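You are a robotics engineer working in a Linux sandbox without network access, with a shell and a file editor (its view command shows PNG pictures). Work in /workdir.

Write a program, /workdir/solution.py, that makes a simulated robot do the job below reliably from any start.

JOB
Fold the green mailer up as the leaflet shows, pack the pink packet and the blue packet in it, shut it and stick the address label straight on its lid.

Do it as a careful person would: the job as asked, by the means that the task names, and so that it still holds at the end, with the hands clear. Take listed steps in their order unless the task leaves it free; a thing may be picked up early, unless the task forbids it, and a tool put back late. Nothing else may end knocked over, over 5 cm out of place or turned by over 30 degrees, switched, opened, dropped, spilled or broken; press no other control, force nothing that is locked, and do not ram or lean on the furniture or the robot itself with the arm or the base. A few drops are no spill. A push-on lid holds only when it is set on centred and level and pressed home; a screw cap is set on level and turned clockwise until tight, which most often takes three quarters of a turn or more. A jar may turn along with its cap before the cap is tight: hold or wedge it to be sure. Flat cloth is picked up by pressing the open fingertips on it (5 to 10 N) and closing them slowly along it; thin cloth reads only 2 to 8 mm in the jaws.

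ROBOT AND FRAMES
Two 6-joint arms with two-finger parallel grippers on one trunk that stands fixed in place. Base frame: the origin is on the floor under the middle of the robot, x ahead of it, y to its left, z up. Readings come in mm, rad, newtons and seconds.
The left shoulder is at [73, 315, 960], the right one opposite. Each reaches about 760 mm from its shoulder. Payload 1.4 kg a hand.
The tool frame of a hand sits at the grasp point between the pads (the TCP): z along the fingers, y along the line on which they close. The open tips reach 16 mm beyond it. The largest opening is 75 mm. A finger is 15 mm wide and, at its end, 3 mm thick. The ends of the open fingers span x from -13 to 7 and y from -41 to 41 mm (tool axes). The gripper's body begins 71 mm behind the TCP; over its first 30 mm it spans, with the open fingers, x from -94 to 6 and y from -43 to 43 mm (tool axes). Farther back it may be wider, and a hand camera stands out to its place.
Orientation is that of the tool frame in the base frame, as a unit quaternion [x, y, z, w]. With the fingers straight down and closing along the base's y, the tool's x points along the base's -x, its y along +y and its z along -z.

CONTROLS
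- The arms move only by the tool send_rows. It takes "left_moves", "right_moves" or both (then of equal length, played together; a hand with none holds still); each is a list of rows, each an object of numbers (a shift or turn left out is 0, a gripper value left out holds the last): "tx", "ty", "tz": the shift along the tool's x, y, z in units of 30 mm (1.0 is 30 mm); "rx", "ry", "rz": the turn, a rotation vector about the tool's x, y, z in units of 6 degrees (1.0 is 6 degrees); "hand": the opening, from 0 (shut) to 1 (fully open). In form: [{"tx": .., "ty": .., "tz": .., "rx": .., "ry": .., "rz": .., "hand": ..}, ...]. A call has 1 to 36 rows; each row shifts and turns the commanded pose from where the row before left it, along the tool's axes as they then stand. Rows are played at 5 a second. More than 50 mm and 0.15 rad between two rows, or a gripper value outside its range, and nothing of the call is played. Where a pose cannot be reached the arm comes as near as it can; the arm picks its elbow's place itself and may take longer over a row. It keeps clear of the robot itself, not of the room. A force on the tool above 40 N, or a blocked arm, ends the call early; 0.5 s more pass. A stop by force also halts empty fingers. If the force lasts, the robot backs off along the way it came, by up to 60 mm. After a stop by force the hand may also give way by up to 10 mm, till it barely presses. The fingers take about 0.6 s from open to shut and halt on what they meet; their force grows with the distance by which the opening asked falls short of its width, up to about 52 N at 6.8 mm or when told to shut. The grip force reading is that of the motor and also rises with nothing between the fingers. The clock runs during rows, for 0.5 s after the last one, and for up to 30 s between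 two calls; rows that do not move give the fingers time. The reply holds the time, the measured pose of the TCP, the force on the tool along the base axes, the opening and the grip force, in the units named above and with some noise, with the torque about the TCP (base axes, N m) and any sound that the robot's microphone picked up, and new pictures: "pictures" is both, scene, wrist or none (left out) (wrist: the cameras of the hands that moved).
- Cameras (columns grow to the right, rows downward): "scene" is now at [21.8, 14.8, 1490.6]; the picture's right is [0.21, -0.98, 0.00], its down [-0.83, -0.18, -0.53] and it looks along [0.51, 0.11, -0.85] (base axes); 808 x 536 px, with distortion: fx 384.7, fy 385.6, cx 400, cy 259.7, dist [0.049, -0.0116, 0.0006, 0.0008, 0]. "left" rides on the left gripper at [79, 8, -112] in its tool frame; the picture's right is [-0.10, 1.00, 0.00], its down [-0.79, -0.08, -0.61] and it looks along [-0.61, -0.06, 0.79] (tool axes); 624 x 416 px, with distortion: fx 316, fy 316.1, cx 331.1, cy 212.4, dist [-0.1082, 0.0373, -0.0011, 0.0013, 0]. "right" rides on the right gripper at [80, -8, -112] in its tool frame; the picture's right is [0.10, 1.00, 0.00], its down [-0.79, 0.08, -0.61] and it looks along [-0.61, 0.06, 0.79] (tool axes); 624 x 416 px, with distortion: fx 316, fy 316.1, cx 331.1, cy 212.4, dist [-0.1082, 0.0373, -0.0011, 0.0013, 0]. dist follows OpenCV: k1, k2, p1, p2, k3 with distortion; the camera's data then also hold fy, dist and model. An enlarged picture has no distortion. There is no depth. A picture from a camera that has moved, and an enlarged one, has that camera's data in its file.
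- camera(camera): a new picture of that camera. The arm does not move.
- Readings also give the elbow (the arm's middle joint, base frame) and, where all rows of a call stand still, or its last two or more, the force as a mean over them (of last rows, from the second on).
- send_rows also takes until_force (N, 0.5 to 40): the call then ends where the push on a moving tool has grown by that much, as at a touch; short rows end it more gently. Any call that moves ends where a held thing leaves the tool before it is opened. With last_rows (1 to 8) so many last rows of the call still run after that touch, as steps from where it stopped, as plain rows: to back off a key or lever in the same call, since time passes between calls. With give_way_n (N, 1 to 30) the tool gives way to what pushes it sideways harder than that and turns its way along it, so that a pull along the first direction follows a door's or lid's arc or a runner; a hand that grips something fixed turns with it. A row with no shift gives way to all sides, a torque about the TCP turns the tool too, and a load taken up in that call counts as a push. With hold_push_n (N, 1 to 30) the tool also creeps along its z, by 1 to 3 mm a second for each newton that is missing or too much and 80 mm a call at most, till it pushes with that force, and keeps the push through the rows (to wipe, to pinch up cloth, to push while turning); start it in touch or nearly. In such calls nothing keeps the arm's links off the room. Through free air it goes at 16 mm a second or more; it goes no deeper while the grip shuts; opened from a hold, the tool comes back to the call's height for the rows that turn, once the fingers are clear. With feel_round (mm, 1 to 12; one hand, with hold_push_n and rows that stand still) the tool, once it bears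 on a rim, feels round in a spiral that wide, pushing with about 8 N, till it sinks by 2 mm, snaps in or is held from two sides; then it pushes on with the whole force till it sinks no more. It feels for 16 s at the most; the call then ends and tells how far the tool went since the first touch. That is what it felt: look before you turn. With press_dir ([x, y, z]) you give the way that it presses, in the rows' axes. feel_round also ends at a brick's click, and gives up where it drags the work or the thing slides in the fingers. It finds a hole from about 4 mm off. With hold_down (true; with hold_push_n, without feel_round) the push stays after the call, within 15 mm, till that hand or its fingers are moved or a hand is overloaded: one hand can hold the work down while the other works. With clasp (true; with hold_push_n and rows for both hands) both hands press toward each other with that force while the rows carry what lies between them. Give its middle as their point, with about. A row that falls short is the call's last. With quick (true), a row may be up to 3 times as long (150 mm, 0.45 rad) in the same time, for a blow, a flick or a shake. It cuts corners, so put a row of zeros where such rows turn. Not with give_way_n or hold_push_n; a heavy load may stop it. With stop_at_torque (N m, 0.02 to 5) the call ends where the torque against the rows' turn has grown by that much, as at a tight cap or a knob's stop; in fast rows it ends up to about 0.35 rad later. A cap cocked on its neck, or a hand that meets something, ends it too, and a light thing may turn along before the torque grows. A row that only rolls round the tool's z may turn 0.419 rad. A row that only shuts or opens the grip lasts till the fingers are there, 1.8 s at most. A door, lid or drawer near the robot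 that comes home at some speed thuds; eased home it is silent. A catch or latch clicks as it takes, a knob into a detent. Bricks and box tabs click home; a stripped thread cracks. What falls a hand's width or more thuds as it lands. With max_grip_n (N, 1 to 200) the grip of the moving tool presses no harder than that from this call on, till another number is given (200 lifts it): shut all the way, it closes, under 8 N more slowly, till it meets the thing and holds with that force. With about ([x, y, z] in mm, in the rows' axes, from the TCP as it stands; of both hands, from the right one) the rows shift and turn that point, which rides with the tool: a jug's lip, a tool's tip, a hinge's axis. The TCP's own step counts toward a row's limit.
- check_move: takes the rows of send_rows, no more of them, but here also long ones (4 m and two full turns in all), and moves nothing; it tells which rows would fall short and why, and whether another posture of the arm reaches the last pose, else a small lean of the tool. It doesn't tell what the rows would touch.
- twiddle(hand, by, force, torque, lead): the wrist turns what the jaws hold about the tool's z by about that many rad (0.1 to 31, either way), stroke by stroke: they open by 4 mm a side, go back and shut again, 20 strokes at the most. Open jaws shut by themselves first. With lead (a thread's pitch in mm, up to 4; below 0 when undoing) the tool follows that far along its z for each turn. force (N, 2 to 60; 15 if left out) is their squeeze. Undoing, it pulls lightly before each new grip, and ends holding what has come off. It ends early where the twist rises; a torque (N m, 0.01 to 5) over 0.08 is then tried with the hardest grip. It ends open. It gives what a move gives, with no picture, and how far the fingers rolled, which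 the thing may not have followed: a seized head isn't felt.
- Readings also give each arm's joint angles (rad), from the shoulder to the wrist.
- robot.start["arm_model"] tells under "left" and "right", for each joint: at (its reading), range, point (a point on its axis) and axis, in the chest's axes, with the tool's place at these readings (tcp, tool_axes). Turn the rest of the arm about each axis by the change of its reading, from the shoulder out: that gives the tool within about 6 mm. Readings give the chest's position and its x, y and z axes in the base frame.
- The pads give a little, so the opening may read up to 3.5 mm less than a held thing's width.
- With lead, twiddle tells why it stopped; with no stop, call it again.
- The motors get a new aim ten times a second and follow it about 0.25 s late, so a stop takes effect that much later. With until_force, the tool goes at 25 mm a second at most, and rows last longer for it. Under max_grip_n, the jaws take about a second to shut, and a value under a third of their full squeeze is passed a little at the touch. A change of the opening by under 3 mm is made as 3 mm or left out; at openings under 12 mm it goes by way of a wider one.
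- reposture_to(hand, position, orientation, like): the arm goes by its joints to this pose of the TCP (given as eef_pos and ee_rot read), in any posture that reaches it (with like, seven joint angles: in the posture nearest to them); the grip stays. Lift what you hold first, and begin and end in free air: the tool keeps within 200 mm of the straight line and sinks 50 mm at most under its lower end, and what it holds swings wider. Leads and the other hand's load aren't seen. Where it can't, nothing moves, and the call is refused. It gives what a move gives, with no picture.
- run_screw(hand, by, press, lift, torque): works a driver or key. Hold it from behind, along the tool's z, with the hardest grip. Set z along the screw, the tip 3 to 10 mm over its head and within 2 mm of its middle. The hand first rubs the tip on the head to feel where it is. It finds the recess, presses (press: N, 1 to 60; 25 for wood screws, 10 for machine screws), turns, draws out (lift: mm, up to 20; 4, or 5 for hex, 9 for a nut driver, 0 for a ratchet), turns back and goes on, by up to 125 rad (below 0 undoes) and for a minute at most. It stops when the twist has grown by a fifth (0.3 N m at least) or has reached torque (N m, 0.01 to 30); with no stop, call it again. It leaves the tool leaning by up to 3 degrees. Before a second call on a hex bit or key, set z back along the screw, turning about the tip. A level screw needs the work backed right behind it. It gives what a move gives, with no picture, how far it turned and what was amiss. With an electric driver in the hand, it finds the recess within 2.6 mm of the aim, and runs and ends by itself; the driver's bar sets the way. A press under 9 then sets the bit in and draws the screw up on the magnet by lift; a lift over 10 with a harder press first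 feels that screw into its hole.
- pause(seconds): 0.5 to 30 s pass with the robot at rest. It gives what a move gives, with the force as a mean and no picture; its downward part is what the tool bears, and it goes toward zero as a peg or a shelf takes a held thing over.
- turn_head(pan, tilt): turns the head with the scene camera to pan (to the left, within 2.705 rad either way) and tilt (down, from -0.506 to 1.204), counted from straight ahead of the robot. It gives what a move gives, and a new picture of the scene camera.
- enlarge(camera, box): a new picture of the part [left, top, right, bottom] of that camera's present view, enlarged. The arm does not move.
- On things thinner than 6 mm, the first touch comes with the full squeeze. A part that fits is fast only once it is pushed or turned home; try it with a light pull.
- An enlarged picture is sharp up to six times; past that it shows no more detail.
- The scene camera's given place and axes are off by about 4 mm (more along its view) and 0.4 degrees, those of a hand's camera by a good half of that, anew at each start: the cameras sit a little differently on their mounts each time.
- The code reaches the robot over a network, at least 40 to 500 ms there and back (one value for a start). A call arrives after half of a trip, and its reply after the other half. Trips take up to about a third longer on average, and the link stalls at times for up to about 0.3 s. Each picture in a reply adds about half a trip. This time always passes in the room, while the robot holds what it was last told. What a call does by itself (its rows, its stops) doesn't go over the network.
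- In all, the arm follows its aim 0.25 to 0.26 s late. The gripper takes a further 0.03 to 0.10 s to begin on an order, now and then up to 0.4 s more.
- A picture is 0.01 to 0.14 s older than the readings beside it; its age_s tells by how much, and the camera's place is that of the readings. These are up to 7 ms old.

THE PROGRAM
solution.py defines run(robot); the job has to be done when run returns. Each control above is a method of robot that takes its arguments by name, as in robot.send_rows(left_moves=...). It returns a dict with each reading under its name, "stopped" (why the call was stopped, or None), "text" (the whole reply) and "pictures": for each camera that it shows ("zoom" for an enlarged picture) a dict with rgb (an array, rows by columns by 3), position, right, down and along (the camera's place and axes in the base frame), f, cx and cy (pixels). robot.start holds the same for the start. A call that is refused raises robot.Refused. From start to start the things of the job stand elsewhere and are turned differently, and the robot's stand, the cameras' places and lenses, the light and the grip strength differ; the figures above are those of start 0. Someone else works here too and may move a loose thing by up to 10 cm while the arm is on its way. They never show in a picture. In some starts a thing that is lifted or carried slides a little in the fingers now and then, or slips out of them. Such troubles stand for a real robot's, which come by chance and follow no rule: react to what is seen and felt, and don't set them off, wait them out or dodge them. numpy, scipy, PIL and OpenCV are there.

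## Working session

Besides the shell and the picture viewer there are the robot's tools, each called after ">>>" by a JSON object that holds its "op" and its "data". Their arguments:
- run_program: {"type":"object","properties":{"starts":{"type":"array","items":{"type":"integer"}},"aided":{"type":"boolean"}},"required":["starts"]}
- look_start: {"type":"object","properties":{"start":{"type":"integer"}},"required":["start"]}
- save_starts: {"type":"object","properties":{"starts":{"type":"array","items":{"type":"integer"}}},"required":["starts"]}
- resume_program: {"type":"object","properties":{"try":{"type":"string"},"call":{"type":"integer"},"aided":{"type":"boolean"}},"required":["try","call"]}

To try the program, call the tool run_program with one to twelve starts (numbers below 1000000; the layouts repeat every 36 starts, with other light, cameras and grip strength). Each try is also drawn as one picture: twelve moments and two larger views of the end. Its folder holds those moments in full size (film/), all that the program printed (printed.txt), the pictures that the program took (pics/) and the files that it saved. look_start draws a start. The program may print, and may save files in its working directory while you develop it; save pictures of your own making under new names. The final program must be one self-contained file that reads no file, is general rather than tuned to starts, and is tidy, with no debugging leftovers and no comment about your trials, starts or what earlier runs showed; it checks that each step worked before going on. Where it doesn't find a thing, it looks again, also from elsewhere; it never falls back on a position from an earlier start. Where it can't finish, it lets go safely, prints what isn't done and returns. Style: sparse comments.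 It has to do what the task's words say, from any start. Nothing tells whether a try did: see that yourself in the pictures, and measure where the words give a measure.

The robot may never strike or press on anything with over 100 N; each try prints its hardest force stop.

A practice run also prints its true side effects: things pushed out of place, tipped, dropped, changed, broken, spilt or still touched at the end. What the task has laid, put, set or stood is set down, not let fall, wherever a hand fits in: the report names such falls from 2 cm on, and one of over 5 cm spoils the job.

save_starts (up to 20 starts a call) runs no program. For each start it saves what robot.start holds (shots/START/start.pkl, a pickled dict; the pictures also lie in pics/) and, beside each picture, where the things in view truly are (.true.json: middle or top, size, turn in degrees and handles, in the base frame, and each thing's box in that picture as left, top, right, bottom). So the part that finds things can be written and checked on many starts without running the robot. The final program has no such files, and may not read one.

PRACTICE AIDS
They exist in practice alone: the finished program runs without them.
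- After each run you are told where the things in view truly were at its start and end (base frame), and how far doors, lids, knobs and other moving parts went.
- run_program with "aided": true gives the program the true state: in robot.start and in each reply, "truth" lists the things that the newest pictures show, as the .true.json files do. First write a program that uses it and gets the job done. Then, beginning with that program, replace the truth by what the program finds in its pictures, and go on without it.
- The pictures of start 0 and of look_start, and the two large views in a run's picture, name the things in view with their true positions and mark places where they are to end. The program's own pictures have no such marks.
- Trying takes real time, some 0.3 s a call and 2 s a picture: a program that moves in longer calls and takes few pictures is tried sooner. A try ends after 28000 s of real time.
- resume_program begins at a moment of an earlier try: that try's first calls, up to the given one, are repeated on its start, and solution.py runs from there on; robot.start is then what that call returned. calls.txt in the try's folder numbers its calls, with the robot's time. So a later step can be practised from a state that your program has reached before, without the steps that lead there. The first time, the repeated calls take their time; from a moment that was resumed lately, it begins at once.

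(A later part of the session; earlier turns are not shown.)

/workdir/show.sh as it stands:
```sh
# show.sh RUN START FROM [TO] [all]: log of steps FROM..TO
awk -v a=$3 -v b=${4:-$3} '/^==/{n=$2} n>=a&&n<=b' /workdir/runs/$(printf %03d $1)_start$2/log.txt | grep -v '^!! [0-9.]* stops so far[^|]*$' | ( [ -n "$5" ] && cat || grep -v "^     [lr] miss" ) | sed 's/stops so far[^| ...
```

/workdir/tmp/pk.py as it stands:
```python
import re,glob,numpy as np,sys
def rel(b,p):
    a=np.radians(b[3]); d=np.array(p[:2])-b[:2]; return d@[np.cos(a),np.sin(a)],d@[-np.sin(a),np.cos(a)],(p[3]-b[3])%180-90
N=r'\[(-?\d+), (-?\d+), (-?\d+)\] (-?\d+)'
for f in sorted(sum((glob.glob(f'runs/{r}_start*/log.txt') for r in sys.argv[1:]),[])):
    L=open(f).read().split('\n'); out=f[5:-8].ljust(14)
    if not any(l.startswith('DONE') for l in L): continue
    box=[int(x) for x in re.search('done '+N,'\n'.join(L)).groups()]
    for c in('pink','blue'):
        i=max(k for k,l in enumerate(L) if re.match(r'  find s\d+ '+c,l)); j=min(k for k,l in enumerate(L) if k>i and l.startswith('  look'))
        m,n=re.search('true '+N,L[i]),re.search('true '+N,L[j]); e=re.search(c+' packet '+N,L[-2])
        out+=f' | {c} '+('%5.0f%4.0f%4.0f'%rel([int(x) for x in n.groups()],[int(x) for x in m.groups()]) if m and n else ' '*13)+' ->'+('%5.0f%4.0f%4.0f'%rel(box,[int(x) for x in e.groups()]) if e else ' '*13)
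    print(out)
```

```bash
cd /workdir && cat src/mover.py && sed -n 1,200p src/survey.py
```

```text
class Mover(Body):
    """Moves the hands among the things on the table."""

    def __init__(self, robot):
        super().__init__(robot)
        self.place, self.angles, self.table, self.room = np.eye(4), dict.fromkeys(PANELS, 0.0), None, None
        self.loose, self.others, self.cramped = {}, [], Counter()

    def furnish(self, *without):
        loose = [apply(T, SOLIDS[name]) for name, T in self.loose.items() if name not in without]
        self.room = Shape(*TRUNK.solids, *(apply(self.table, wall) for wall in WALLS), *loose, *self.others, pitch=2000)

    def on_table(self, points):
        """How far the points lie behind the table's front edge."""
        return apply(inverse(self.table), points)[..., 0] + DEPTH

    def hand(self, side):
        return self.right if side > 0 else self.left

    def stage(self, hands, angles=None, place=None):
        return Stage(hands, self.place if place is None else place, {**self.angles, **(angles or {})})

    def best(self, make, ranges, others=(), ways=((),)):
        """The room that the best of the ways leaves, and that way (a tuple of first arguments for make) with its settings."""
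        found = []
        for way in ways:
            settings, least = choose(partial(make, *way), self.room, ranges, others)
            found.append((least, [*way, *settings]))
            if least > 6:
                break
        return max(found, key=lambda f: f[0], default=(-math.inf, []))

    def approved(self, what, make, least, settings):
        self.planned(what, make, settings)
        if least < -4 - 2 * min(3, self.cramped[what]):
            self.cramped[what] += 1
            raise NoRoom(f"there is no room to {what}")
        return settings

    def plan(self, what, make, *choices, **more):
        return self.approved(what, make, *self.best(make, *choices, **more))

    def resting(self, arm):
        wall = 300 - apply(inverse(self.table), [290, 300, TABLE])[1]
        return Touch(posed(attitude(-15 * arm.side, 20), [290, min(420 * arm.side, wall - 125), 1040]))

    def rest(self, *arms):
        for arm in arms or self.arms:
            if gap(arm.goal, self.resting(arm).pose)[0] > 15:
                self.travel(arm, self.resting(arm))
                self.noted("rest", arm)
                self.relax(arm)

    def route(self, arm, touch, wanted):
        """Joint positions by which the arm gets to the pose, as clear of everything as may be."""
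        other = self.hand(arm.side)
        opening = max(touch.opening, arm.grip * WIDEST)

        def spare(q):
            hands = {arm: Touch(arm.true_pose(q), opening), other: Touch(other.goal, other.grip * WIDEST)}
            found = margins(self.stage(hands), self.room)
            return np.array([found["hands"]] + [found[f"{arm.name} {name}"] for name in ("trunk", "table", "room", "fingers", "card")])

        def lack(q):
            T = arm.true_pose(q)
            needed = np.min([least - 2 + 0.2 * gap(T, end)[0] for least, end in zip(given, ends)], axis=0)
            return [1, 2] @ np.maximum(np.minimum(needed, [[wanted], [0]]) - spare(q), 0) @ [1, 0.5, 1, 2, 0.5, 1]

        ends = [arm.goal, touch.pose]
        poses = [shifted(T, d) for T in ends for k in (50, 120, 200) for d in (k * UP, -k * T[:3, 2], k * unit([-0.3, arm.side, 1]))]
        poses += [shifted(T, [0, 35 * arm.side, 150]) for T in ends]
        poses += [shifted(blend(*ends, 0.5), [x, y * arm.side, z]) for x, y, z in ((0, 0, 120), (0, 120, 80), (-80, 60, 160))]
        nodes = [arm.aim, arm.solve(touch.pose)] + [q for q in map(arm.solve, poses + [self.resting(arm).pose]) if arm.at_ease(q, 0.03)]
        given = [spare(q) for q in nodes[:2]]
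        cost = np.linalg.norm((np.array(nodes)[:, None] - nodes) * [2, 2, 2, 1, 1, 1], axis=2) + 0.05
        tried = set()
        while True:
            before, way = dijkstra(cost, indices=0, return_predecessors=True)[1], [1]
            while way[0]:
                way.insert(0, before[way[0]])
            new = [leg for leg in zip(way, way[1:]) if leg not in tried]
            if not new:
                self.noted("route", arm, sum(cost[leg] for leg in zip(way, way[1:])), way, nodes, spare, lack)
                return [nodes[i] for i in way]
            for i, j in new:
                along = np.linspace(nodes[i], nodes[j], int(cost[i, j] / 0.09) + 3)
                cost[i, j] = cost[j, i] = cost[i, j] + (max(map(lack, along)) / 5) ** 2
                tried |= {(i, j), (j, i)}

    def travel(self, arm, touch, clearance=24.0):
        way = self.route(arm, touch, clearance)
        path = [q for start, end in zip(way, way[1:]) for q in self.sweep(arm, start, end)]
        grips = np.where(np.arange(len(path)) < len(path) // 2, arm.grip, touch.opening / WIDEST)
        if not self.play({arm: arm.check(path)}, {arm: grips}, {arm: np.zeros((len(path), 6))}):
            raise Failed(f"the {arm.name} arm was stopped on its way")

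    def glide(self, *steps, step=15.0, rows=1, pace=1, **options):
        """Take the hands through these touches in straight lines, with their forces and openings."""
        arms = list(steps[0])
        paths, grips, leads = ({arm: [] for arm in arms} for _ in range(3))
        last = {arm: (arm.goal, arm.grip, arm.lead) for arm in arms}
        for hands in steps:
            sizes = [gap(last[arm][0], hands[arm].pose) for arm in arms]
            jaws = max(abs(t.opening - last[arm][1] * WIDEST) * t.force.any() for arm, t in hands.items())
            n = max(rows, *(math.ceil(max(d / step, a / 0.1, jaws / 6) / pace) for d, a in sizes))
            for arm in arms:
                touch, (T, grip, lead) = hands[arm], last[arm]
                last[arm] = touch.pose, touch.opening / WIDEST, arm.lean(arm.solve(touch.pose), touch.force, touch.at)
                for s in np.arange(1, n + 1) / n:
                    paths[arm] += arm.check([arm.solve(blend(T, touch.pose, s))])
                    grips[arm].append(min(1.0, max(0.0, grip + s * (last[arm][1] - grip))))
                    leads[arm].append(lead + s * (last[arm][2] - lead))
        if not self.play(paths, grips, leads, pace, **options):
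            raise Failed("a hand was stopped")

    def guide(self, steps, limit=5.0, give=5.0, astray=math.inf, optional=0):
        """Take the hands through these touches, pressing harder or less as they lag or run ahead; the last may be optional."""
        slip = {arm: np.zeros(3) for arm in steps[0]}
        extra = {arm: np.zeros(3) for arm in steps[0]}
        sent = []
        for hands, left in zip(steps, range(len(steps))[::-1]):
            for attempt in range(3 if left else 6):
                sent.append({arm: t._replace(pose=shifted(t.pose, slip[arm] @ t.axes), force=t.force + extra[arm] @ t.axes)
                             for arm, t in hands.items()})
                try:
                    self.glide(sent[-1], rows=1 if attempt else 2)
                except Failed:
                    if left >= optional:
                        raise
                    return self.glide(sent[-max(3, attempt + 2)], rows=3)
                lags = []
                for arm, t in hands.items():
                    miss, free = t.axes @ (apply(t.pose, t.at) - apply(arm.pose, t.at)), t.axes[:t.free]
                    lag = miss[:t.free] + slip[arm][:t.free]
                    slip[arm][t.free:] = np.clip(-miss[t.free:], -give, give)
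                    more = 0.8 * np.linalg.solve(free @ arm.give(t.at) @ free.T + np.eye(t.free), lag) + 0.04 * lag
                    extra[arm][:t.free] = np.clip(extra[arm][:t.free] + more, -limit, limit)
                    lags.append(np.linalg.norm(lag))
                    self.trace(arm, t, miss, extra[arm])
                    if abs(miss[1]) > astray and left >= optional:
                        raise Failed("a finger strays on the card")
                if max(lags) < (4 if left else 2):
                    break
            if max(lags) > 15 and left >= optional:
                raise Failed("the card does not follow the hand")

    def approach(self, arm, touch, away, check=None):
        """Bring the hand to the touch from that far away, without its force."""
        self.travel(arm, backed(touch, away))
        if check:
            check()
        self.glide(*[{arm: backed(touch, (left + 4 * touch.force.any()) * unit(away))} for left in (9, 4, 0)])
        self.settle(arm, tries=2)

    def press(self, hands, away=45 * UP):
        (arm, touch), = hands.items()
        self.approach(arm, touch, away)
        self.glide({arm: touch}, rows=4)

    def leave(self, arm, away, opening=None):
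        touch = Touch(arm.goal, arm.grip * WIDEST)
        steps = [touch, touch] if arm.lead.any() else []
        if opening is not None:
            touch = touch._replace(opening=opening)
            steps += [touch] * 3
        least = min(0, margins(self.stage({arm: touch}), self.room)[arm.name + " room"] - 4)
        for shift in strung(NONE, away, 20)[1:]:
            spare, q = margins(self.stage({arm: backed(touch, shift)}), self.room), arm.solve(shifted(touch.pose, shift))
            if spare[arm.name + " trunk"] < -8 or spare[arm.name + " room"] < least or arm.slack(q) < -0.02:
                break
            steps.append(backed(touch, shift))
        self.glide(*[{arm: t} for t in steps or [touch]], step=20)

    def withdraw(self, *arms):
        """Let go, draw the fingers out and go to rest, as far as each of these can be done."""
        busy = [arm for arm in arms if gap(arm.goal, self.resting(arm).pose)[0] > 15]
        for arm in sorted(busy, key=lambda arm: -arm.pose[2, 3]):
            with suppress(Failed, self.robot.Refused):
                self.relax(arm)
                gripped = arm.opening > 1
                away = np.maximum(-90 * arm.pose[:3, 2], [-90, -90, -10])
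                self.leave(arm, away, min(WIDEST, arm.opening + gripped * (22 if away[2] > 45 else 55)))
        for arm in busy:
            with suppress(Failed, self.robot.Refused):
                self.travel(arm, self.resting(arm)._replace(opening=arm.grip * WIDEST))
                self.relax(arm)
AREA = (140, -720), (860, 720)
PACKETS = ("pink", "blue")
# How far off an arm's joints, its base and its camera may be, then the head camera (mm and rad).
ARM_ERRORS = np.repeat([0.02, 0.07, 8, 0.02, 2, 0.005], 3)
HEAD_ERRORS = np.repeat([5, 0.007], 3)
Sighting = namedtuple("Sighting", "arm q way assumed place pivot weight")


def merit(fit):
    return fit.agreed - 2 * fit.missed - 3 * fit.stray - 5 * max(0, fit.angles["front"] - 102)


def sound(fit):
    return fit.agreed - 2 * fit.missed > 40


def doubts(crease, angle):
    """The other ways in which a crease that was worked on may stand."""
    if crease == "base":
        return [{"base": base, "back": back} for base, back in ((15, 15), (35, 35), (0, 80))]
    if angle == 90:
        return [{"lid": 55, "tuck": 55}] if crease == "lid" else []
    if crease[0] == "top":
        parts = [(part, crease[1]) for part in ("outer", "top", "inner")]
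        return [dict(zip(parts, state)) for state in ((12, 1, 1), (30, 1, 1), (52, 4, 4), (51, 57, 22), (89, 78, 102))]
    return [{crease: other} for other in (-60, -30, 1, 12, 30, 55, 80, 105) if other > 0 or crease == "lid"]


class Surveyor(Mover):
    """Finds the things on the table, and the errors of the arms and cameras."""

    def __init__(self, robot):
        super().__init__(robot)
        self.sight, self.sightings, self.contacts, self.errors = np.eye(4), [], [], np.zeros(45)
        self.wide = View(robot.turn_head(pan=0, tilt=1.0)["pictures"]["scene"], self.sight)
        self.wood = wood_colour(self.wide)
        self.table = find_table(self.wide, self.wood)
        self.furnish()

    def view(self, low, high, top=80):
        """An enlarged picture of that part of the table, without the robot."""
        corners = self.wide.project(block(*zip(low[:2], high[:2]), (TABLE, TABLE + top)))
        size = np.array(self.wide.rgb.shape[1::-1])
        box = np.r_[np.clip(corners.min(0), 0, size - 60), np.clip(corners.max(0), 60, size)]
        view = View(self.robot.enlarge(camera="scene", box=box.astype(int).tolist())["pictures"]["zoom"], self.sight)
        view.hide(self.robot_solids())
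        return view

    def view_round(self, points, margin=50):
        return self.view(points.min(0) - margin, points.max(0) + margin, points[:, 2].max() - TABLE)

    def hand_view(self, arm):
        self.hold(arm, pictures="wrist")
        view = View(self.reply["pictures"][arm.name], arm.pose @ arm.mount @ inverse(arm.read))
        view.hide(self.robot_solids())
        return view

    def robot_solids(self):
        solids, cube = [block((-100, 153), (-450, 450), (855, 890))], block(*[(-34, 34)] * 3)
        for arm in self.arms:
            joints = limbs(arm, arm.q)[1]
            solids += [apply(arm.pose, solid) for solid in hand_shape(4 * round(arm.opening / 4)).solids]
            solids += [np.r_[cube + p, cube + q] for p, q in zip(joints, joints[1:])]
        return solids

    def search(self, guess, seek):
        """Where a thing may be, with the picture that shows it: as guessed, then as seen from the head and from the hands."""
        if guess is not None:
            yield guess, []
        self.rest()
        view = self.view(*AREA)
        yield seek(view), []
        for arm in self.arms:
            for y in (250, 90):
                self.travel(arm, Touch(posed(attitude(-25 * arm.side, 4), [290, y * arm.side, 945]), WIDEST))
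                view = self.hand_view(arm)
                self.rest(arm)
                yield seek(view), [view]

    def find(self, name):
        """The pose of a packet, or of the label on its feeder."""
        clues, height = (packet_clues(name), 9) if name in PACKETS else (label_clues(self.wood), 75)
        halves = [self.table @ frame(None, [-350, y, height]) for y in (-300, -880)]

        def seek(view):
            return max((match(view, clues, half, range(0, 360, 12), 292, 4) for half in halves), key=lambda found: found[1])[0]

        for guess, views in self.search(self.loose.get(name), seek):
            for view in [self.view_round(guess[None, :3, 3], 100), *views]:
                pose, score = match(view, clues, guess, range(0, 360, 6), 60, 2)
                self.noted("find", name, view, pose, score)
                if score > 0.65 and gap(pose, guess)[0] < 45:
                    self.loose[name] = match(view, clues[:1], pose, np.arange(-8, 8, 0.5), 6, 0.75)[0]
                    if name == "label":
                        self.loose["feeder"] = self.loose[name]
                    self.furnish()
                    return self.loose[name]
        raise Failed(f"the {name}{' packet' * (name in PACKETS)} is not to be seen")

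    def card(self, place=None):
        return apply(self.place if place is None else place, card_points(tuple(self.angles.items())))

    def card_view(self, place):
        view = self.view_round(self.card(place))
        view.hide([apply(T, SOLIDS[name]) for name, T in self.loose.items()])
        self.seen = view
        return view

    def look(self, *creases):
        """Find the mailer's place and angles; the named creases may stand anyhow."""
        middle = frame(None, [430, -40, TABLE])
        known = self.place if self.place[2, 3] else None
        for guess, _ in self.search(known, lambda view: locate(view, middle, self.angles, self.headings(), 320)):
            view = self.card_view(guess)
            starts = guess, locate(view, guess, self.angles, range(-24, 25, 4), 60)
            fit = max((fit_card(view, place, self.angles) for place in starts), key=merit)
            for crease in creases:
                guesses = [{**fit.angles, **doubt} for doubt in doubts(crease, fit.angles[crease])]
                other = max([fit, *(fit_card(view, fit.place, angles) for angles in guesses)], key=merit)
                # From above, a lid that has sprung up differs from a shut one only by the green outside the box.
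                if merit(other) > merit(fit) + 15 and (fit.angles["lid"] != 90 or other.stray < fit.stray - 1):
                    fit = other
            self.noted("look", view, fit)
            if sound(fit):
                self.place, self.angles = fit.place, fit.angles
                if self.angles["lid"] > 90:
                    self.angles["lid"] = 89
                if self.angles["base"] < 5:
                    self.angles["base"] = 0
                return
        raise Failed("the mailer is not to be seen")

    def glance(self):
        """Check the mailer's place while the hands are at it."""
        fit = fit_card(self.card_view(self.place), self.place, self.angles)
        self.noted("glance", self.seen, fit)
        if fit.missed > fit.agreed or gap(fit.place, self.place)[0] > 25:
            raise Failed("the mailer was moved")
        if sound(fit):
            self.place = fit.place

    def headings(self):
        """A shut box looks the same from both ends."""
        return heading(self.place) + np.arange(-60, 61, 6) if self.angles["lid"] > 45 else range(0, 360, 6)

    def take_stock(self):
        self.rest()
        view = self.view(*AREA)
        self.table = find_table(view, self.wood)
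        self.furnish()
        self.rest()
        self.look()
        for name in (*PACKETS, "label"):
            self.find(name)
        known = card_solids(self.place, self.angles) + [apply(T, SOLIDS[name]) for name, T in self.loose.items()]
        self.others = list(find_others(view, self.wood, self.table, known))
        self.furnish()

    def viewpoints(self, arm, count):
        """Widely differing poses from which the hand's camera sees much of the blank."""
        found = []
        eye, along = np.array([79, 8 * arm.side, -112]), unit([-0.5, -0.06 * arm.side, 0.87])
        for _ in range(4000):
            R = attitude(*RANDOM.uniform([-150, -35, -75], [150, 60, 75]))
            ray = R @ along
            target = apply(self.place, [0, 55, 0]) + [*RANDOM.uniform(-60, 60, 2), 0]
            touch = Touch(posed(R, target - ray * RANDOM.uniform(230, 330), eye))
            if ray[2] < -0.5 and touch.pose[2, 3] > TABLE + 85 and arm.at_ease(arm.solve(touch.pose), 0.15):
                spare = margins(self.stage({arm: touch, self.hand(arm.side): self.resting(self.hand(arm.side))}), self.room)
                if all(m > (15 if "joints" in name else 35) for name, m in spare.items() if name.startswith((arm.name, "hands"))):
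                    found.append((arm.solve(touch.pose), touch))
            if len(found) > 12 * count:
                break
        chosen = found[:1]
        while len(chosen) < min(count, len(found)):
            chosen.append(max(found, key=lambda f: min(np.linalg.norm(f[0] - q) for q, _ in chosen)))
        while chosen:
            yield chosen.pop(np.argmin([np.abs(q - arm.aim).max() for q, _ in chosen]))[1]

    def sighting(self, view, arm=None):
        pivot = (arm.pose if arm else self.place)[:3, 3]
        view.hide([apply(T, SOLIDS[name]) for name, T in self.loose.items()])
        fit = fit_card(view, locate(view, self.place, self.angles, (-8, -4, 0, 4, 8), 80), self.angles, pivot)
        self.noted("sighting", view, fit)
        if fit.agreed < 70 + 3 * fit.missed:
            return []
        spread = np.linalg.inv(fit.information) + np.diag(np.repeat([0.6, 0.002] if arm else [0.3, 0.0005], 3) ** 2)
        return [Sighting(arm, arm and arm.q, arm and arm.way[0], arm.pose @ arm.mount if arm else self.sight,
                         fit.place, pivot, np.linalg.inv(np.linalg.cholesky(spread)))]

    def calibrate(self):
        """Look at the flat blank with every camera, and find the errors that make all the sightings agree."""
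        self.take_stock()
        sightings, before = self.sighting(self.view_round(self.card())), self.place
        for arm in self.arms:
            seen = []
            for count in (9, 4, 4):
                for touch in self.viewpoints(arm, count) if len(seen) < 8 else ():
                    self.travel(arm, touch, 35)
                    seen += self.sighting(self.hand_view(arm), arm)
```

```bash
cd /workdir && python3 tmp/pk.py 096 100 103 104 && cat src/arrange.py && grep -n "home" runs/104_start*/log.txt | head -30
```

```text
096_start101   | pink    36   5   0 ->   38   5  -1 | blue   -25  -4  -1 ->  -25  -3  -2
096_start104   | pink    30   7  -1 ->   35  11   0 | blue   -27   4  -1 ->  -30   5  -2
096_start241   | pink    34   3   0 ->   38   3   0 | blue   -26  -2   0 ->  -27  -1   0
096_start73    | pink    35   6  -1 ->   39   4  -1 | blue   -24   0  -1 ->  -25  -0  -2
096_start74    | pink    36   3   0 ->              | blue   -22   3  -1 ->  -24   3  -2
096_start77    | pink    34   6   0 ->   33   9  -2 | blue   -23   6  -1 ->  -29   9  -3
096_start78    | pink    34   3   0 ->   39  -0   2 | blue   -24   3  -2 ->  -24  -1  -2
096_start81    | pink    34   6   0 ->   39   5  -1 | blue   -25   2  -2 ->  -26   1  -1
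096_start82    | pink    33   6   0 ->   38   6   0 | blue   -26   1  -1 ->  -27   1  -1
096_start98    | pink    34   3   0 ->   38   3   0 | blue   -24  -2  -1 ->  -24  -4  -2
096_start99    | pink    32  -1   0 ->   36  -3  -2 | blue   -26   2  -1 ->  -27   1  -1
100_start111   | pink    34   3  -1 ->   36   0   0 | blue   -25   3   0 ->  -28  -0   0
100_start112   | pink    35   5   0 ->              | blue   -25   5  -1 ->  -30   9  -4
100_start115   | pink    34   0   0 ->   36   0   1 | blue   -25  -1  -1 ->  -26  -1  -1
100_start116   | pink    32   3   0 ->   35   2  -1 | blue   -26  -2   0 ->  -27  -2  -3
100_start121   | pink    36  11  -1 ->   39  13  -1 | blue   -23   4  -2 ->  -25   3  -2
100_start123   | pink    30  -0   1 ->   35   2   2 | blue   -28   2   0 ->  -28   2   0
100_start126   | pink    31   5  -1 ->   28   6  -5 | blue   -27   1  -1 ->  -33   3  -3
100_start128   | pink    33  -1   0 ->   33   0  -4 | blue   -26  -3  -2 ->  -31   0  -5
100_start129   | pink    34   4   0 ->   38   6   0 | blue   -25   5  -3 ->  -27   6  -4
100_start138   | pink    33   2   0 ->   34   1  -1 | blue   -27   7  -1 ->  -28   8  -1
100_start141   | pink    33   2   1 ->   36  -1  -3 | blue   -27  -2  -1 ->  -29  -1  -1
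100_start155   | pink    31  -0  -1 ->   35   0   0 | blue   -27  10   0 ->  -29  10   0
103_start362   | pink    34   7   0 ->   36   8  -3 | blue   -23  -1   0 ->  -27  -4  -3
103_start363   | pink    33   4  -1 ->   39   3   0 | blue   -26  -1  -2 ->  -28  -3  -2
103_start364   | pink    34  -1   0 ->   38  -1  -2 | blue   -24   1   0 ->  -26   1  -1
103_start367   | pink    33   3   1 ->   34   2   0 | blue   -27   5  -1 ->  -29   5  -3
103_start385   | pink    33   6  -2 ->   36   4   0 | blue   -24  -5  -1 ->  -26  -9   1
103_start387   | pink    35   2   0 ->   36   2  -1 | blue   -25  -3  -2 ->  -26  -1  -3
103_start393   | pink    35   2   0 ->   37   2   1 | blue   -24   2  -1 ->  -26   2  -1
103_start395   | pink    33   1   0 ->   35  -2  -2 | blue   -26  -3   0 ->  -27  -2   0
104_start1016  | pink    33   3  -1 ->   28   7  -2 | blue   -28  -3   0 ->  -28 -12  -9
104_start1019  | pink    37   2   1 ->   41   1  -2 | blue   -20   1   0 ->  -21   0  -2
104_start1020  | pink    34   6  -1 ->   38   5  -1 | blue   -26   3  -2 ->  -26  -0  -2
104_start1026  | pink    31   5   0 ->   29   7  -5 | blue   -26   4   0 ->  -33   7  -3
104_start1028  | pink    34  -1   0 ->   33  -1  -2 | blue   -25  -2  -1 ->  -27  -1  -2
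104_start1029  | pink    31   6   0 ->   35   6   1 | blue   -28   2   0 ->  -29   3   0
104_start394   | pink    34   8  -1 ->   39   8   1 | blue   -23   3   0 ->  -22   2   0
104_start409   | pink    31  -1   0 ->   28   1  -3 | blue   -28   3  -1 ->  -33   6  -3
104_start411   | pink    35   5   0 ->   39   3  -1 | blue   -24   3  -1 ->  -25   2  -2
104_start420   | pink    35  -1   0 ->   27   2  -7 | blue   -24  -2  -2 ->  -34   4  -6
104_start426   | pink    33   2   0 ->   35  -1  -1 | blue   -26   5  -2 ->  -28   4  -3
104_start430   | pink    32   4   1 ->   33   3  -4 | blue   -27   4   0 ->  -29   6  -1
HOLDS = np.array([(u, v, CARD + 1) for u, v in symmetric([(112, -88), (155, 0), (112, 88), (102, 188)]) + [(0, -95), (0, 262)]])
LID_HOLDS = np.array([(-64, 10, 66), (64, 10, 66)])
MIDDLE = np.array([0.0, 55.0, 0.0])
FRONT = [(-88, -59, 0), (88, -59, 0)]
DETOUR = [(0, -70, 30), (0, -90, 90), (0, -30, 30)]
SPOT = [(0, -1, 70), (0, -190, 190), (0, -45, 45)]


def gripping(u, v, direction, camera=1):
    """Fingers flat on both faces of the unfolded blank, their tips at (u, v)."""
    return aimed([u, v, CARD / 2], [cos(direction), sin(direction), 0], [camera * sin(direction), -camera * cos(direction), 0])


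def lying(x, y, yaw):
    return posed(turn(UP, yaw), [x, y, TABLE], MIDDLE)


def bearings(place):
    return np.r_[apply(place, MIDDLE)[:2], heading(place)]


def between(one, two, share):
    change = bearings(two) - bearings(one)
    return lying(*bearings(one) + share * np.r_[change[:2], (change[2] + 180) % 360 - 180])


def farthest_move(one, two):
    return np.linalg.norm(apply(one, HOLDS) - apply(two, HOLDS), axis=1).max()


class Arranger(Carrier):
    """Brings the mailer to where there is room to work on it."""

    def spot(self, beyond, y, yaw):
        """A place that far beyond the nearest one at which the mailer faces the robot and lies well on the table."""
        place = frame(turn(UP, yaw - 90), [365, y, TABLE])
        return shifted(place, [beyond + max(0, 18 - self.on_table(apply(place, FRONT)).min()), 0, 0])

    def course(self, goal, leeway, begun):
        """The turn and the places by which the flat blank gets past the fixed things to about the goal. A begun turn is kept up."""
        self.furnish(*PACKETS)
        room, points, found = self.room, thinned(self.card(np.eye(4)), 12), []
        self.furnish()
        start, end = bearings(self.place), bearings(goal)
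        for swing in np.array([0, -360]) + (end[2] - start[2]) % 360:
            legs = math.ceil(max(abs(swing) / 38, np.linalg.norm(end[:2] - start[:2]) / 130, 1))
            line = np.linspace(start, [*end[:2], start[2] + swing], legs + 1)

            def misfit(x):
                stops = line + np.r_[NONE, x].reshape(-1, 3)
                along = [lying(*p + share * (q - p)) for p, q in zip(stops, stops[1:]) for share in (0.12, 0.3, 0.48, 0.66, 0.84, 1)]
                lack = [np.r_[20 - room.distances(apply(place, points))[len(TRUNK.solids):], 95 - self.on_table(apply(place, MIDDLE))]
                        for place in along]
                lack.append(18 - self.on_table(apply(along[-1], FRONT)))
                uneven = np.diff(np.linalg.norm(np.diff(stops, axis=0) * [1, 1, 3.4], axis=1))
                aside = x * np.r_[[0.04, 0.04, 1] * (legs - 1), np.array([1.5, 0.7, 3]) / leeway]
                return np.r_[np.maximum(np.concatenate(lack), 0), 0.12 * uneven, aside]

            if abs(swing - begun) < (120 if begun else 250):
                for nearer in (0, 25, 50):
                    fit = least_squares(misfit, np.tile([-nearer, 0.0, 0.0], legs), x_scale=30, max_nfev=25, ftol=0.01)
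                    found.append((fit.cost + 20 * legs, swing, [lying(*stop) for stop in line[1:] + fit.x.reshape(-1, 3)]))
        self.noted("course", found)
        return min(found, key=lambda f: f[0])[1:]

    def clear_way(self, places):
        """Set aside the packets that lie where the blank will pass or where the hands will work."""
        swept = [self.card(between(p, q, share)) for p, q in zip([self.place, *places], places) for share in (0, 0.25, 0.5, 0.75, 1)]
        work = apply(places[-1], Chart((-225, -60), (226, 240), 15, 0).points.reshape(-1, 3))
        taken = thinned(np.concatenate([*swept, work]), 10)
        for colour in sorted(self.loose.keys() & PACKETS, key=lambda name: -self.loose[name][1, 3]):
            self.furnish(colour)
            room = self.room
            self.furnish()

            def free(pose):
                return (np.abs(apply(inverse(pose), taken)[:, :2]) - [41, 25]).max(1).min()

            def fitness(pose):
                edge = apply(pose, Shape(PACKET).points)
                near = min(room.distances(edge).min() - 10, self.on_table(edge).min(), pose[0, 3] - 285, 28)
                return min(free(pose), 60) + 3 * near - 0.05 * gap(pose, self.loose[colour])[0]

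            if free(self.loose[colour]) < 12:
                grid = Chart((-570, -200), (-280, -60), 18, 9).points.reshape(-1, 3)
                aside = max((self.table @ frame(None, point) for point in grid), key=fitness)
                if free(aside) > free(self.loose[colour]) + 15:
                    self.carry(colour, lambda yaw: [aside @ frame(turn(UP, yaw), height * UP) for height in (26, -2)],
                               [(0, -20, 20)], self.plan)

    def drag(self, goal):
        """Slide the mailer under two fingertips; the one that goes the farther presses the harder."""
        places = [between(self.place, goal, share) for share in np.linspace(0, 1, 11)]
        holds, spacing = (LID_HOLDS, 100) if self.angles["lid"] == 90 else (HOLDS, 230)
        tracks = np.array([apply(place, holds) for place in places]).transpose(1, 0, 2)
        speeds = np.gradient(tracks, axis=1) + 1e-3

        def hands(k, one, two, *leans):
            out = {}
            for arm, i, lean in zip(self.arms, (one, two), (leans[:3], leans[3:])):
                push = np.clip(16 * np.linalg.norm(speeds[i]) / np.linalg.norm(speeds[[one, two]], axis=(1, 2)).max(), 6, 13)
                out[arm] = fingertip(arm, tracks[i, k], *lean)._replace(force=push * (0.5 * unit(speeds[i, k]) - UP))
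            return out

        def still(touches, height, pressing=0):
            return {arm: backed(t, height * UP, force=t.force * UP * pressing) for arm, t in touches.items()}

        def stages(*settings):
            return [self.stage(hands(k, *settings), place=places[k]) for k in (0, 5, 10)] + [
                self.stage(still(hands(k, *settings), 0, 1), place=places[k]) for k in (0, 10)]

        def awkwardness(pair):
            reach = [np.linalg.norm((tracks[i] - arm.shoulder)[:, :2], axis=1) for i, arm in zip(pair, self.arms)]
            return np.abs(np.subtract(reach, 350)).max(1).sum() + 2 * max(0, 290 - tracks[pair, :, 0].min())

        usable = [i for i, track in enumerate(tracks) if self.on_table(track).min() > 15 and (holds[i, 1] >= 0 or self.angles["front"] < 4)]
        pairs = sorted(((i, j) for i in usable for j in usable if np.linalg.norm(holds[i] - holds[j]) > spacing), key=awkwardness)
        settings = self.plan("slide the blank", stages, FINGERTIP * 2, ways=pairs[:3])
        steps = [hands(k, *settings) for k in range(len(places))]
        for arm, touch in still(steps[0], 30).items():
            self.travel(arm, touch)
        self.glance()
        self.glide(still(steps[0], 0), still(steps[0], 0, 0.5), still(steps[0], 0, 1), *steps,
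                   still(steps[-1], 0, 1), still(steps[-1], 0, 0.5), still(steps[-1], 0), still(steps[-1], 50))
        self.place = between(self.place, goal, 0.85)
        self.rest()
        self.look()

    def loosened(self):
        """The place close by at which the mailer lies the most clear of what it may have caught on."""
        places = [shifted(self.place, [30 * cos(way), 30 * sin(way), 0]) for way in range(0, 360, 20)]
        return max(places, key=lambda place: min(*self.room.distances(self.card(place))[len(TRUNK.solids):],
                                                 self.on_table(apply(place, MIDDLE)) - 60))

    def arrange(self, goal, leeway=3):
        swing = 0
        for _ in range(12):
            swing, places = self.course(goal, leeway, swing)
            self.clear_way(places)
            distance, angle = gap(self.place, places[-1])
            if distance < 5 + 2.5 * leeway and angle < 0.09:
                return
            before, wanted = self.place, farthest_move(self.place, places[0])
            try:
                self.drag(places[0])
            except NoRoom:
                self.drag(between(self.place, places[0], 0.45))
            if farthest_move(before, self.place) < 4 + 0.18 * wanted:
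                if wanted < 45:
                    return
                self.drag(self.loosened())
        raise Failed("the blank does not slide into place")

    def lay_out(self):
        """Turn the blank to face the robot and touch it with each hand, which tells how far the fingertips stand from their camera."""
        self.furnish(*PACKETS)
        _, spot = self.best(lambda *s: [self.stage({}, place=self.spot(*s))], [(12, -1, 70), SPOT[1], (5, -45, 45)], [(0, -140, 0)])
        self.arrange(self.spot(*spot))
        for arm in self.arms:
            self.press({arm: fingertip(arm, apply(self.place, [-60 * arm.side, 0, CARD]))._replace(force=-6 * UP)})
            self.glance()
            self.contacts.append((arm, arm.loaded))
            self.leave(arm, 40 * UP)
            self.rest(arm)
        self.adjust()

    def front_grip(self, place, angles, u, slant, side=1):
        grip = gripping(side * u, -82, 90 + side * slant, side)
        pose = place @ panel_pose("front", {**self.angles, **angles}) @ grip
        return Touch(pose, at=apply(inverse(grip), [side * u, -59, CARD / 2]), on=("front", ("front ear", side)))

    def grasp(self, arm, touch, away, opening=40, check=None):
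        self.approach(arm, backed(touch, NONE, opening=opening), away, check)
        self.hold(arm, 1, 0, max_grip_n=200)
        if arm.opening >= 5.0:
            self.hold(arm, 1, opening / WIDEST)
            self.glide({arm: backed(touch, 5 * unit(away), opening=opening)}, rows=2)
            self.hold(arm, 1, 0)
        if not 1.0 < arm.opening < 5.0:
            raise Failed(f"the {arm.name} hand did not get hold of the card")

    def slid(self, goal, side, u, slant, *detour):
        places = [lying(*bearings(between(self.place, goal, share)) + sin(180 * share) * np.array(detour or 0))
                  for share in np.linspace(0, 1, 5)]
        return [self.stage({self.hand(side): self.front_grip(place, {}, u, slant, side)}, place=place) for place in places]

    def slide(self, goal, side, *grip):
        arm, (first, *later) = self.hand(side), self.slid(goal, side, *grip)
        self.grasp(arm, first.hands[arm], 60 * UP, 30, self.glance)
        self.glide(*[stage.hands for stage in later])
        self.settle(arm)
        self.place = goal

    def bring(self, goal):
        """Move the mailer: under the fingertips while it is flat or shut, else by its front wall."""
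        if self.angles["front"] < 60 or self.angles["lid"] == 90:
            return self.arrange(goal, 1)
        side, *grip = self.plan("move the box", partial(self.slid, goal), [(0, -40, 40), (0, -25, 40), *DETOUR], ways=[(1,), (-1,)])
        self.slide(goal, side, *grip)
        self.leave(self.hand(side), 65 * UP, 24)
        self.rest()
        self.look()

    def prepare(self, what, make, ranges, others=(), ways=((),)):
        """Plan a step, after moving the mailer if there is more room for the step elsewhere."""
        def elsewhere(*settings):
            self.place = self.spot(*settings[-3:])
            stages, self.place = [self.stage({}), *make(*settings[:-3])], here
            return stages

        here, (least, settings) = self.place, self.best(make, ranges, others, ways)
        if least < 1:
            guesses = [(*guess, 0, y, 0) for y in (110, -110) for guess in ([liked for liked, _, _ in ranges], *others)]
            nearby = *settings[-len(ranges):], 0, here[1, 3], heading(here) + 90
            better, moved = self.best(elsewhere, ranges + SPOT, [nearby, *guesses], ways)
            self.noted("elsewhere", what, least, better, moved[-3:])
            if better > max(least + 3, -4):
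                self.bring(self.spot(*moved[-3:]))
                least, settings = self.best(make, ranges, [moved[-3 - len(ranges):-3]], ways)
        return self.approved(what, make, least, settings)
runs/104_start1016/log.txt:386:  home [-1.  2. -6.] [-1. -1. 18.]
runs/104_start1016/log.txt:387:  home [ 0.  3. -4.] [-2. -1. 22.]
runs/104_start1019/log.txt:389:  home [-1.  1.  3.] [ 1.  0. 12.]
runs/104_start1020/log.txt:363:  home [-2.  3.  2.] [-1. -1. 14.]
runs/104_start1026/log.txt:445:  home [2. 4. 3.] [ 1. -0. 13.]
runs/104_start1028/log.txt:380:  home [0. 4. 2.] [ 0. -1. 11.]
runs/104_start1029/log.txt:377:  home [-1.  5.  2.] [-0. -0. 13.]
runs/104_start394/log.txt:332:  home [-0.  2.  2.] [ 0. -0. 13.]
runs/104_start409/log.txt:358:  home [2. 4. 3.] [-0. -0. 12.]
runs/104_start411/log.txt:363:  home [ 1. -2.  2.] [-0.  0. 12.]
runs/104_start420/log.txt:351:  home [2. 2. 2.] [ 1. -0. 14.]
runs/104_start426/log.txt:366:  home [2. 2. 4.] [ 0. -0. 13.]
runs/104_start430/log.txt:336:  home [-0.  3.  2.] [-0. -1. 13.]
```

```bash
cd /workdir && grep -n "step\|failed" runs/104_start1016/log.txt | tail -22; W=220 sh show.sh 104 1016 "pack the pink" | head -120
```

```text
142:* s049 failed [372, 62, 741] -87 Lbe=15 Rbe=-43 Rfe=-30 back=98 lid=-27 open [0.0, 0.0]
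248:* s066 failed [403, 74, 741] -77 Lbe=83 Lfe=83 Ri=101 Rt=80 open [0.0, 9.3]
283:* s075 failed [395, -73, 741] -108 Li=45 Lt=98 open [38.6, 0.0]
309:* s078 failed [396, -73, 741] -108 Li=106 Lt=70 open [19.4, 0.0]awk: fatal: cannot open file `pink' for reading: No such file or directory
```

```bash
cd /workdir && sed -n 325,410p runs/104_start1016/log.txt | cut -c1-220; grep -n "  set\|carry the" runs/104_start*/log.txt | cut -c1-200 | head -70
```

```text
  find s086 pink [386, -102, 756] -18 1.07 true [389, -103, 752] 161
  look s087 286 4 [392, -68, 740] -108 true [396, -71, 741] -108 lid=-28
  look s088 298 3 [392, -68, 740] -108 true [396, -71, 741] -108 lid=-28
== 19 pack the blue packet | call 634 t 1341.2 real 2793 cpu 69
  look s089 298 3 [392, -68, 740] -108 true [396, -71, 741] -108 lid=-28
  find s090 blue [505, 357, 747] 5 1.48 true [509, 353, 749] 5
  find s091 blue [505, 357, 747] 5 1.48 true [509, 353, 749] 5
  plan carry the blue packet [-1, 0, 0, 19, 8, 4, 24] {}
  hover s092 blue [501, 355, 747] 5 1.25 true [509, 353, 749] 5
  set [-1. -0. -2.]
  find s093 blue [400, -43, 754] 162 0.88 true [402, -44, 752] -18
  look s094 289 3 [391, -69, 740] -108 true [396, -72, 741] -108 lid=-28
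  look s095 298 3 [391, -69, 740] -108 true [396, -72, 741] -108 lid=-28
== 20 crease the right wing | call 662 t 1386.0 real 2877 cpu 70
  plan crease a flap of the lid [0, -52, -18, 16, 32, 103, 192, 40, 1] {}
  glance s096 214 12 [390, -72, 740] -107 true [396, -72, 741] -108 
  glance s097 208 4 [364, -55, 740] -108 true [370, -56, 742] -109 
  look s098 303 23 [364, -53, 740] -109 true [369, -56, 741] -109 Rw=56.0 lid=-30
== 21 crease the left wing | call 688 t 1442.1 real 3045 cpu 72
  plan crease a flap of the lid [0, 2, 12, 12, 32, 103, 190, 38, 1] {}
  glance s099 213 5 [364, -53, 740] -109 true [369, -56, 741] -109 
  glance s100 195 7 [364, 3, 740] -79 true [369, 0, 741] -78 
  look s101 300 23 [365, 1, 740] -78 true [370, 0, 741] -78 Lw=55.9 Rw=56.0
== 22 crease the tuck flap | call 713 t 1497.0 real 3216 cpu 74
  plan crease a flap of the lid [14, -13, 13, 16, 32, 30, 269, 32, 7] {}
  glance s102 214 13 [364, 3, 740] -78 true [370, 0, 741] -78 
  glance s103 198 13 [378, -11, 740] -78 true [383, -15, 742] -78 
  look s104 302 6 [379, -14, 740] -78 true [384, -16, 741] -78 Lw=55.9 Rw=56.0
== 23 fold the right wing in | call 739 t 1554.8 real 3397 cpu 78
  plan flatten a wing [7, 170, -1, 10, 30, 47, 184, 2] {}
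  glance s105 218 4 [379, -16, 740] -78 true [384, -16, 741] -78 
  glance s106 187 13 [371, 170, 740] -92 true [376, 168, 742] -92 
  look s107 334 13 [370, 173, 740] -91 true [375, 170, 741] -91 Lw=55.8 Rw=95.0 lid=-33 tuck=55
== 24 fold the left wing in | call 762 t 1610.2 real 3547 cpu 80
  plan flatten a wing [39, -190, 3, 10, 30, 48, 176, 7] {}
  glance s108 201 5 [369, 173, 740] -91 true [375, 170, 741] -91 
  glance s109 185 5 [404, -192, 740] -87 true [408, -194, 741] -88 
  plan let the lid go [21, -80, 2] {}
  look s110 311 10 [387, -95, 740] -87 true [392, -97, 741] -87 Rw=94.9 lid=13 tuck=55
== 25 tuck the lid in | call 784 t 1674.4 real 3700 cpu 82
  plan shut the lid [17, 21, -26, 54, 18, 97] {}
  glance s111 275 11 [387, -95, 740] -87 true [392, -97, 741] -87 Lw=98.9 Rw=94.9 lid=13
  glance s112 254 9 [386, -95, 740] -86 true [391, -97, 741] -87 Lw=98.8 Rw=94.9 lid=13
     r miss [ 1.  -0.4 -1.1] F [0. 0. 0.] extra [ 0.2 -0.2] read [ 0.5 -1.   0. ]
     r miss [-0.4  1.4  1.1] F [0.3 0.2 0. ] extra [-0.   0.2] read [ 0.4 -1.3  0. ]
     r miss [-0.4 -1.4  1.3] F [0.6 0.5 0. ] extra [-0.  -0.1] read [ 0.8  2.  -0.7]
     r miss [1.4 0.8 1.3] F [0.9 0.5 0. ] extra [ 0.5 -0. ] read [-0.1  2.6 -0.7]
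     r miss [-1.4 -1.   2.8] F [ 1.6  0.2 -0. ] extra [-0.1 -0.2] read [ 1.2  1.8 -1.1]
     r miss [-8.9  3.9  3.5] F [ 1.5  3.6 -0. ] extra [-1.3] read [-0.4  5.8  0.9]
     r miss [-2.1  1.9  3.4] F [ 1.5  3.6 -0. ] extra [-1.6] read [ 1.   2.9 -0.8]
     r miss [-2.1  1.6  4.6] F [ 2.2  3.7 -0. ] extra [-1.9] read [2.8 3.8 0.8]
     r miss [-1.7  1.5  4.6] F [ 3.   3.8 -0. ] extra [-2.2] read [3.1 3.  0. ]
     r miss [-2.4  1.   5.3] F [ 3.4  3.8 -0. ] extra [-2.7] read [2.3 2.6 0.2]
     r miss [-1.6  0.8  5.5] F [ 3.5  3.8 -0. ] extra [-3.] read [2.5 3.9 1.1]
     r miss [-0.7 -0.7  2.5] F [ 4.  -0.4 -0. ] extra [-0.1 -0. ] read [ 5.8 -1.2 -0.7]
     r miss [5.8 0.7 2.3] F [ 4.  -0.1 -0. ] extra [ 1.7 -0.6] read [12.1 -0.9  1. ]
     r miss [5.7 0.9 2.3] F [ 4.  -0.1 -0. ] extra [ 3.5 -1.1] read [12.3 -2.7  0.2]
     r miss [5.2 1.4 2.4] F [ 4.  -0.1 -0. ] extra [ 5.1 -1.5] read [15.  -2.1  0.5]
     r miss [5.5 1.7 2.5] F [ 4.  -0.1 -0. ] extra [ 6.  -1.8] read [14.7 -2.1 -0. ]
     r miss [5.6 1.9 2.8] F [ 4.  -0.1 -0. ] extra [ 6.  -2.2] read [15.3 -2.4  0.6]
     r miss [5.7 2.2 2.5] F [ 4.  -0.1 -0. ] extra [ 6.  -2.4] read [15.  -3.2 -0.4]
  home [-1.  2. -6.] [-1. -1. 18.]
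  home [ 0.  3. -4.] [-2. -1. 22.]
  look s113 274 9 [381, -97, 740] -87 true [386, -99, 741] -87 Rw=94.8(90) lid=84(90) tuck=95(90)
== 26 take the label | call 826 t 1760.2 real 3854 cpu 83
  find s114 label [587, -327, 815] -92 1.20 true [591, -330, 815] -93
  plan stick the label on [-1, 28, 20, 50, 38, 0, 73] {}
  peel [1. 1. 2.] [-2.  0.  1.]
== 27 stick the label on | call 837 t 1786.0 real 3897 cpu 85
  plan lay the label [50, 36, 5, 73] {}
  find s115 label at [563, -329, 815] -109 -0.72 true [400, -115, 895] -82 tilt 59
  glance s116 240 12 [381, -96, 740] -87 true [386, -99, 741] -87 Rw=94.8(90) lid=84(90) tuck=95(90)
  look s117 279 6 [390, -95, 740] -85 true [394, -96, 741] -86 Rw=94.8(90) lid=83(90) tuck=96(90)
== 28 rub the label down | call 861 t 1836.3 real 4040 cpu 86
  find s118 label at [399, -111, 804] -85 0.84 true [398, -111, 814] -86 tilt 7
  plan rub the label down [35, 0, 90] {}
  label [-1.  6. -0.] 1.0
  look s119 295 5 [380, -113, 740] -87 true [384, -114, 741] -87 Rw=94.7(90) lid=82(90) tuck=96(90)
DONE t 1874.4 real 4109 cpu 86
* s120 done [384, -114, 741] -87 Rw=94.7 lid=82 tuck=96 open [0.0, 0.0]
address label [387, -130, 814] -87 tilt 7 pink packet [392, -142, 752] -179 blue packet [371, -87, 752] -6
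runs/104_start1016/log.txt:35:  plan carry the blue packet [-1, 180, 0, 21, 0] {}
runs/104_start1016/log.txt:37:  set [-1. -1. -4.]
runs/104_start1016/log.txt:322:  plan carry the pink packet [-1, 0, 0, 19, 12, 2, 35] {}
runs/104_start1016/log.txt:324:  set [-0. -2. -1.]
runs/104_start1016/log.txt:332:  plan carry the blue packet [-1, 0, 0, 19, 8, 4, 24] {}
runs/104_start1016/log.txt:334:  set [-1. -0. -2.]
runs/104_start1019/log.txt:325:  plan carry the pink packet [1, 0, 0, 27, 16, 3, 35] {}
runs/104_start1019/log.txt:327:  set [ 1.  0. -0.]
runs/104_start1019/log.txt:335:  plan carry the blue packet [1, 0, 0, 19, 8, 4, 21] {}
runs/104_start1019/log.txt:337:  set [ 0.  1. -0.]
runs/104_start1020/log.txt:302:  plan carry the pink packet [-1, 180, 0, 20, 14, 3, 35] {}
runs/104_start1020/log.txt:304:  set [-1. -2. -1.]
runs/104_start1020/log.txt:312:  plan carry the blue packet [-1, 180, 0, 22, 6, 4, 23] {}
runs/104_start1020/log.txt:314:  set [-1.  0. -3.]
runs/104_start1026/log.txt:70:  plan carry the blue packet [-1, 180, 0, 15, 0] {}
runs/104_start1026/log.txt:72:  set [-1.  0. -2.]
runs/104_start1026/log.txt:373:  elsewhere carry the pink packet -13.0 -12.0 [  0. -14. -17.]
runs/104_start1026/log.txt:374:  plan carry the pink packet [-1, 0, 0, 11, 5, 0, 35] {'left trunk': (-13, 1), 'left room': (1, 1), 'left fingers': (-4, 8)}
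runs/104_start1026/log.txt:376:FAILED there is no room to carry the pink packet 
runs/104_start1026/log.txt:384:  plan carry the pink packet [-1, 0, 0, 15, 9, 1, 35] {'left trunk': (6, 1), 'left fingers': (4, 8)}
runs/104_start1026/log.txt:386:  set [-1. -3. -2.]
runs/104_start1026/log.txt:394:  plan carry the blue packet [-1, 0, 0, 19, 7, 4, 25] {}
runs/104_start1026/log.txt:396:  set [ 0.  1. -3.]
runs/104_start1028/log.txt:35:  plan carry the pink packet [-1, 180, 0, 15, 0] {}
runs/104_start1028/log.txt:37:  set [ 1. -0. -3.]
runs/104_start1028/log.txt:40:  plan carry the blue packet [-1, 180, 0, -21, 0] {}
runs/104_start1028/log.txt:42:  set [ 1. -0. -1.]
runs/104_start1028/log.txt:320:  plan carry the pink packet [-1, 0, 0, 20, 13, 3, 35] {}
runs/104_start1028/log.txt:322:  set [-0. -2. -1.]
runs/104_start1028/log.txt:330:  plan carry the blue packet [-1, 0, 0, 15, 4, 0, 24] {}
runs/104_start1028/log.txt:332:  set [ 2.  0. -1.]
runs/104_start1029/log.txt:35:  plan carry the pink packet [-1, 180, 0, 15, 0] {}
runs/104_start1029/log.txt:37:  set [ 2. -1. -1.]
runs/104_start1029/log.txt:314:  plan carry the pink packet [-1, 0, 0, 18, 12, 4, 35] {}
runs/104_start1029/log.txt:316:  set [-0. -2. -1.]
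runs/104_start1029/log.txt:324:  plan carry the blue packet [-1, 180, 0, 19, 8, 4, 25] {}
runs/104_start1029/log.txt:326:  set [ 0.  2. -3.]
runs/104_start394/log.txt:273:  plan carry the pink packet [-1, 0, 0, 22, 14, 7, 36] {}
runs/104_start394/log.txt:275:  set [-2. -1. -3.]
runs/104_start394/log.txt:283:  plan carry the blue packet [-1, 0, 0, 19, 7, 4, 22] {}
runs/104_start394/log.txt:285:  set [ 3. -0. -1.]
runs/104_start409/log.txt:39:  plan carry the pink packet [-1, 0, 0, -12, 0] {}
runs/104_start409/log.txt:41:  set [ 1.  0. -1.]
runs/104_start409/log.txt:293:  plan carry the pink packet [-1, 0, 0, 19, 12, 3, 35] {}
runs/104_start409/log.txt:295:  set [ 2. -4. -0.]
runs/104_start409/log.txt:303:  plan carry the blue packet [-1, 0, 0, 19, 8, 4, 26] {}
runs/104_start409/log.txt:305:  set [ 2. -1.  1.]
runs/104_start411/log.txt:35:  plan carry the pink packet [-1, 180, 0, 11, 0] {}
runs/104_start411/log.txt:37:  set [ 2. -1.  1.]
runs/104_start411/log.txt:40:  plan carry the blue packet [-1, 180, 0, 15, 0] {}
runs/104_start411/log.txt:42:  set [ 1.  1. -1.]
runs/104_start411/log.txt:299:  plan carry the pink packet [-1, 0, 0, 16, 11, 4, 36] {'left fingers': (5, 7)}
runs/104_start411/log.txt:301:  set [ 0. -1.  1.]
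runs/104_start411/log.txt:309:  plan carry the blue packet [-1, 0, 0, 19, 8, 4, 22] {}
runs/104_start411/log.txt:311:  set [ 2.  0. -2.]
runs/104_start420/log.txt:35:  plan carry the pink packet [-1, 0, 0, 15, 0] {}
runs/104_start420/log.txt:37:  set [-0. -2. -1.]
runs/104_start420/log.txt:288:  plan carry the pink packet [-1, 0, 0, 20, 14, 3, 35] {}
runs/104_start420/log.txt:290:  set [ 1. -0. -1.]
runs/104_start420/log.txt:298:  plan carry the blue packet [-1, 180, 0, 19, 7, 4, 22] {}
runs/104_start420/log.txt:300:  set [ 2.  3. -4.]
runs/104_start426/log.txt:35:  plan carry the pink packet [-1, 0, 0, 15, 0] {}
runs/104_start426/log.txt:37:  set [ 2. -1. -5.]
runs/104_start426/log.txt:306:  plan carry the pink packet [-1, 0, 0, 20, 15, 3, 35] {}
runs/104_start426/log.txt:308:  set [-1. -2. -1.]
runs/104_start426/log.txt:316:  plan carry the blue packet [-1, 180, 0, 19, 8, 4, 22] {}
runs/104_start426/log.txt:318:  set [ 1.  1. -2.]
runs/104_start430/log.txt:277:  plan carry the pink packet [-1, 0, 0, 22, 15, 5, 35] {}
runs/104_start430/log.txt:279:  set [-0. -3.  1.]
runs/104_start430/log.txt:287:  plan carry the blue packet [-1, 0, 0, 19, 8, 4, 24] {}
```

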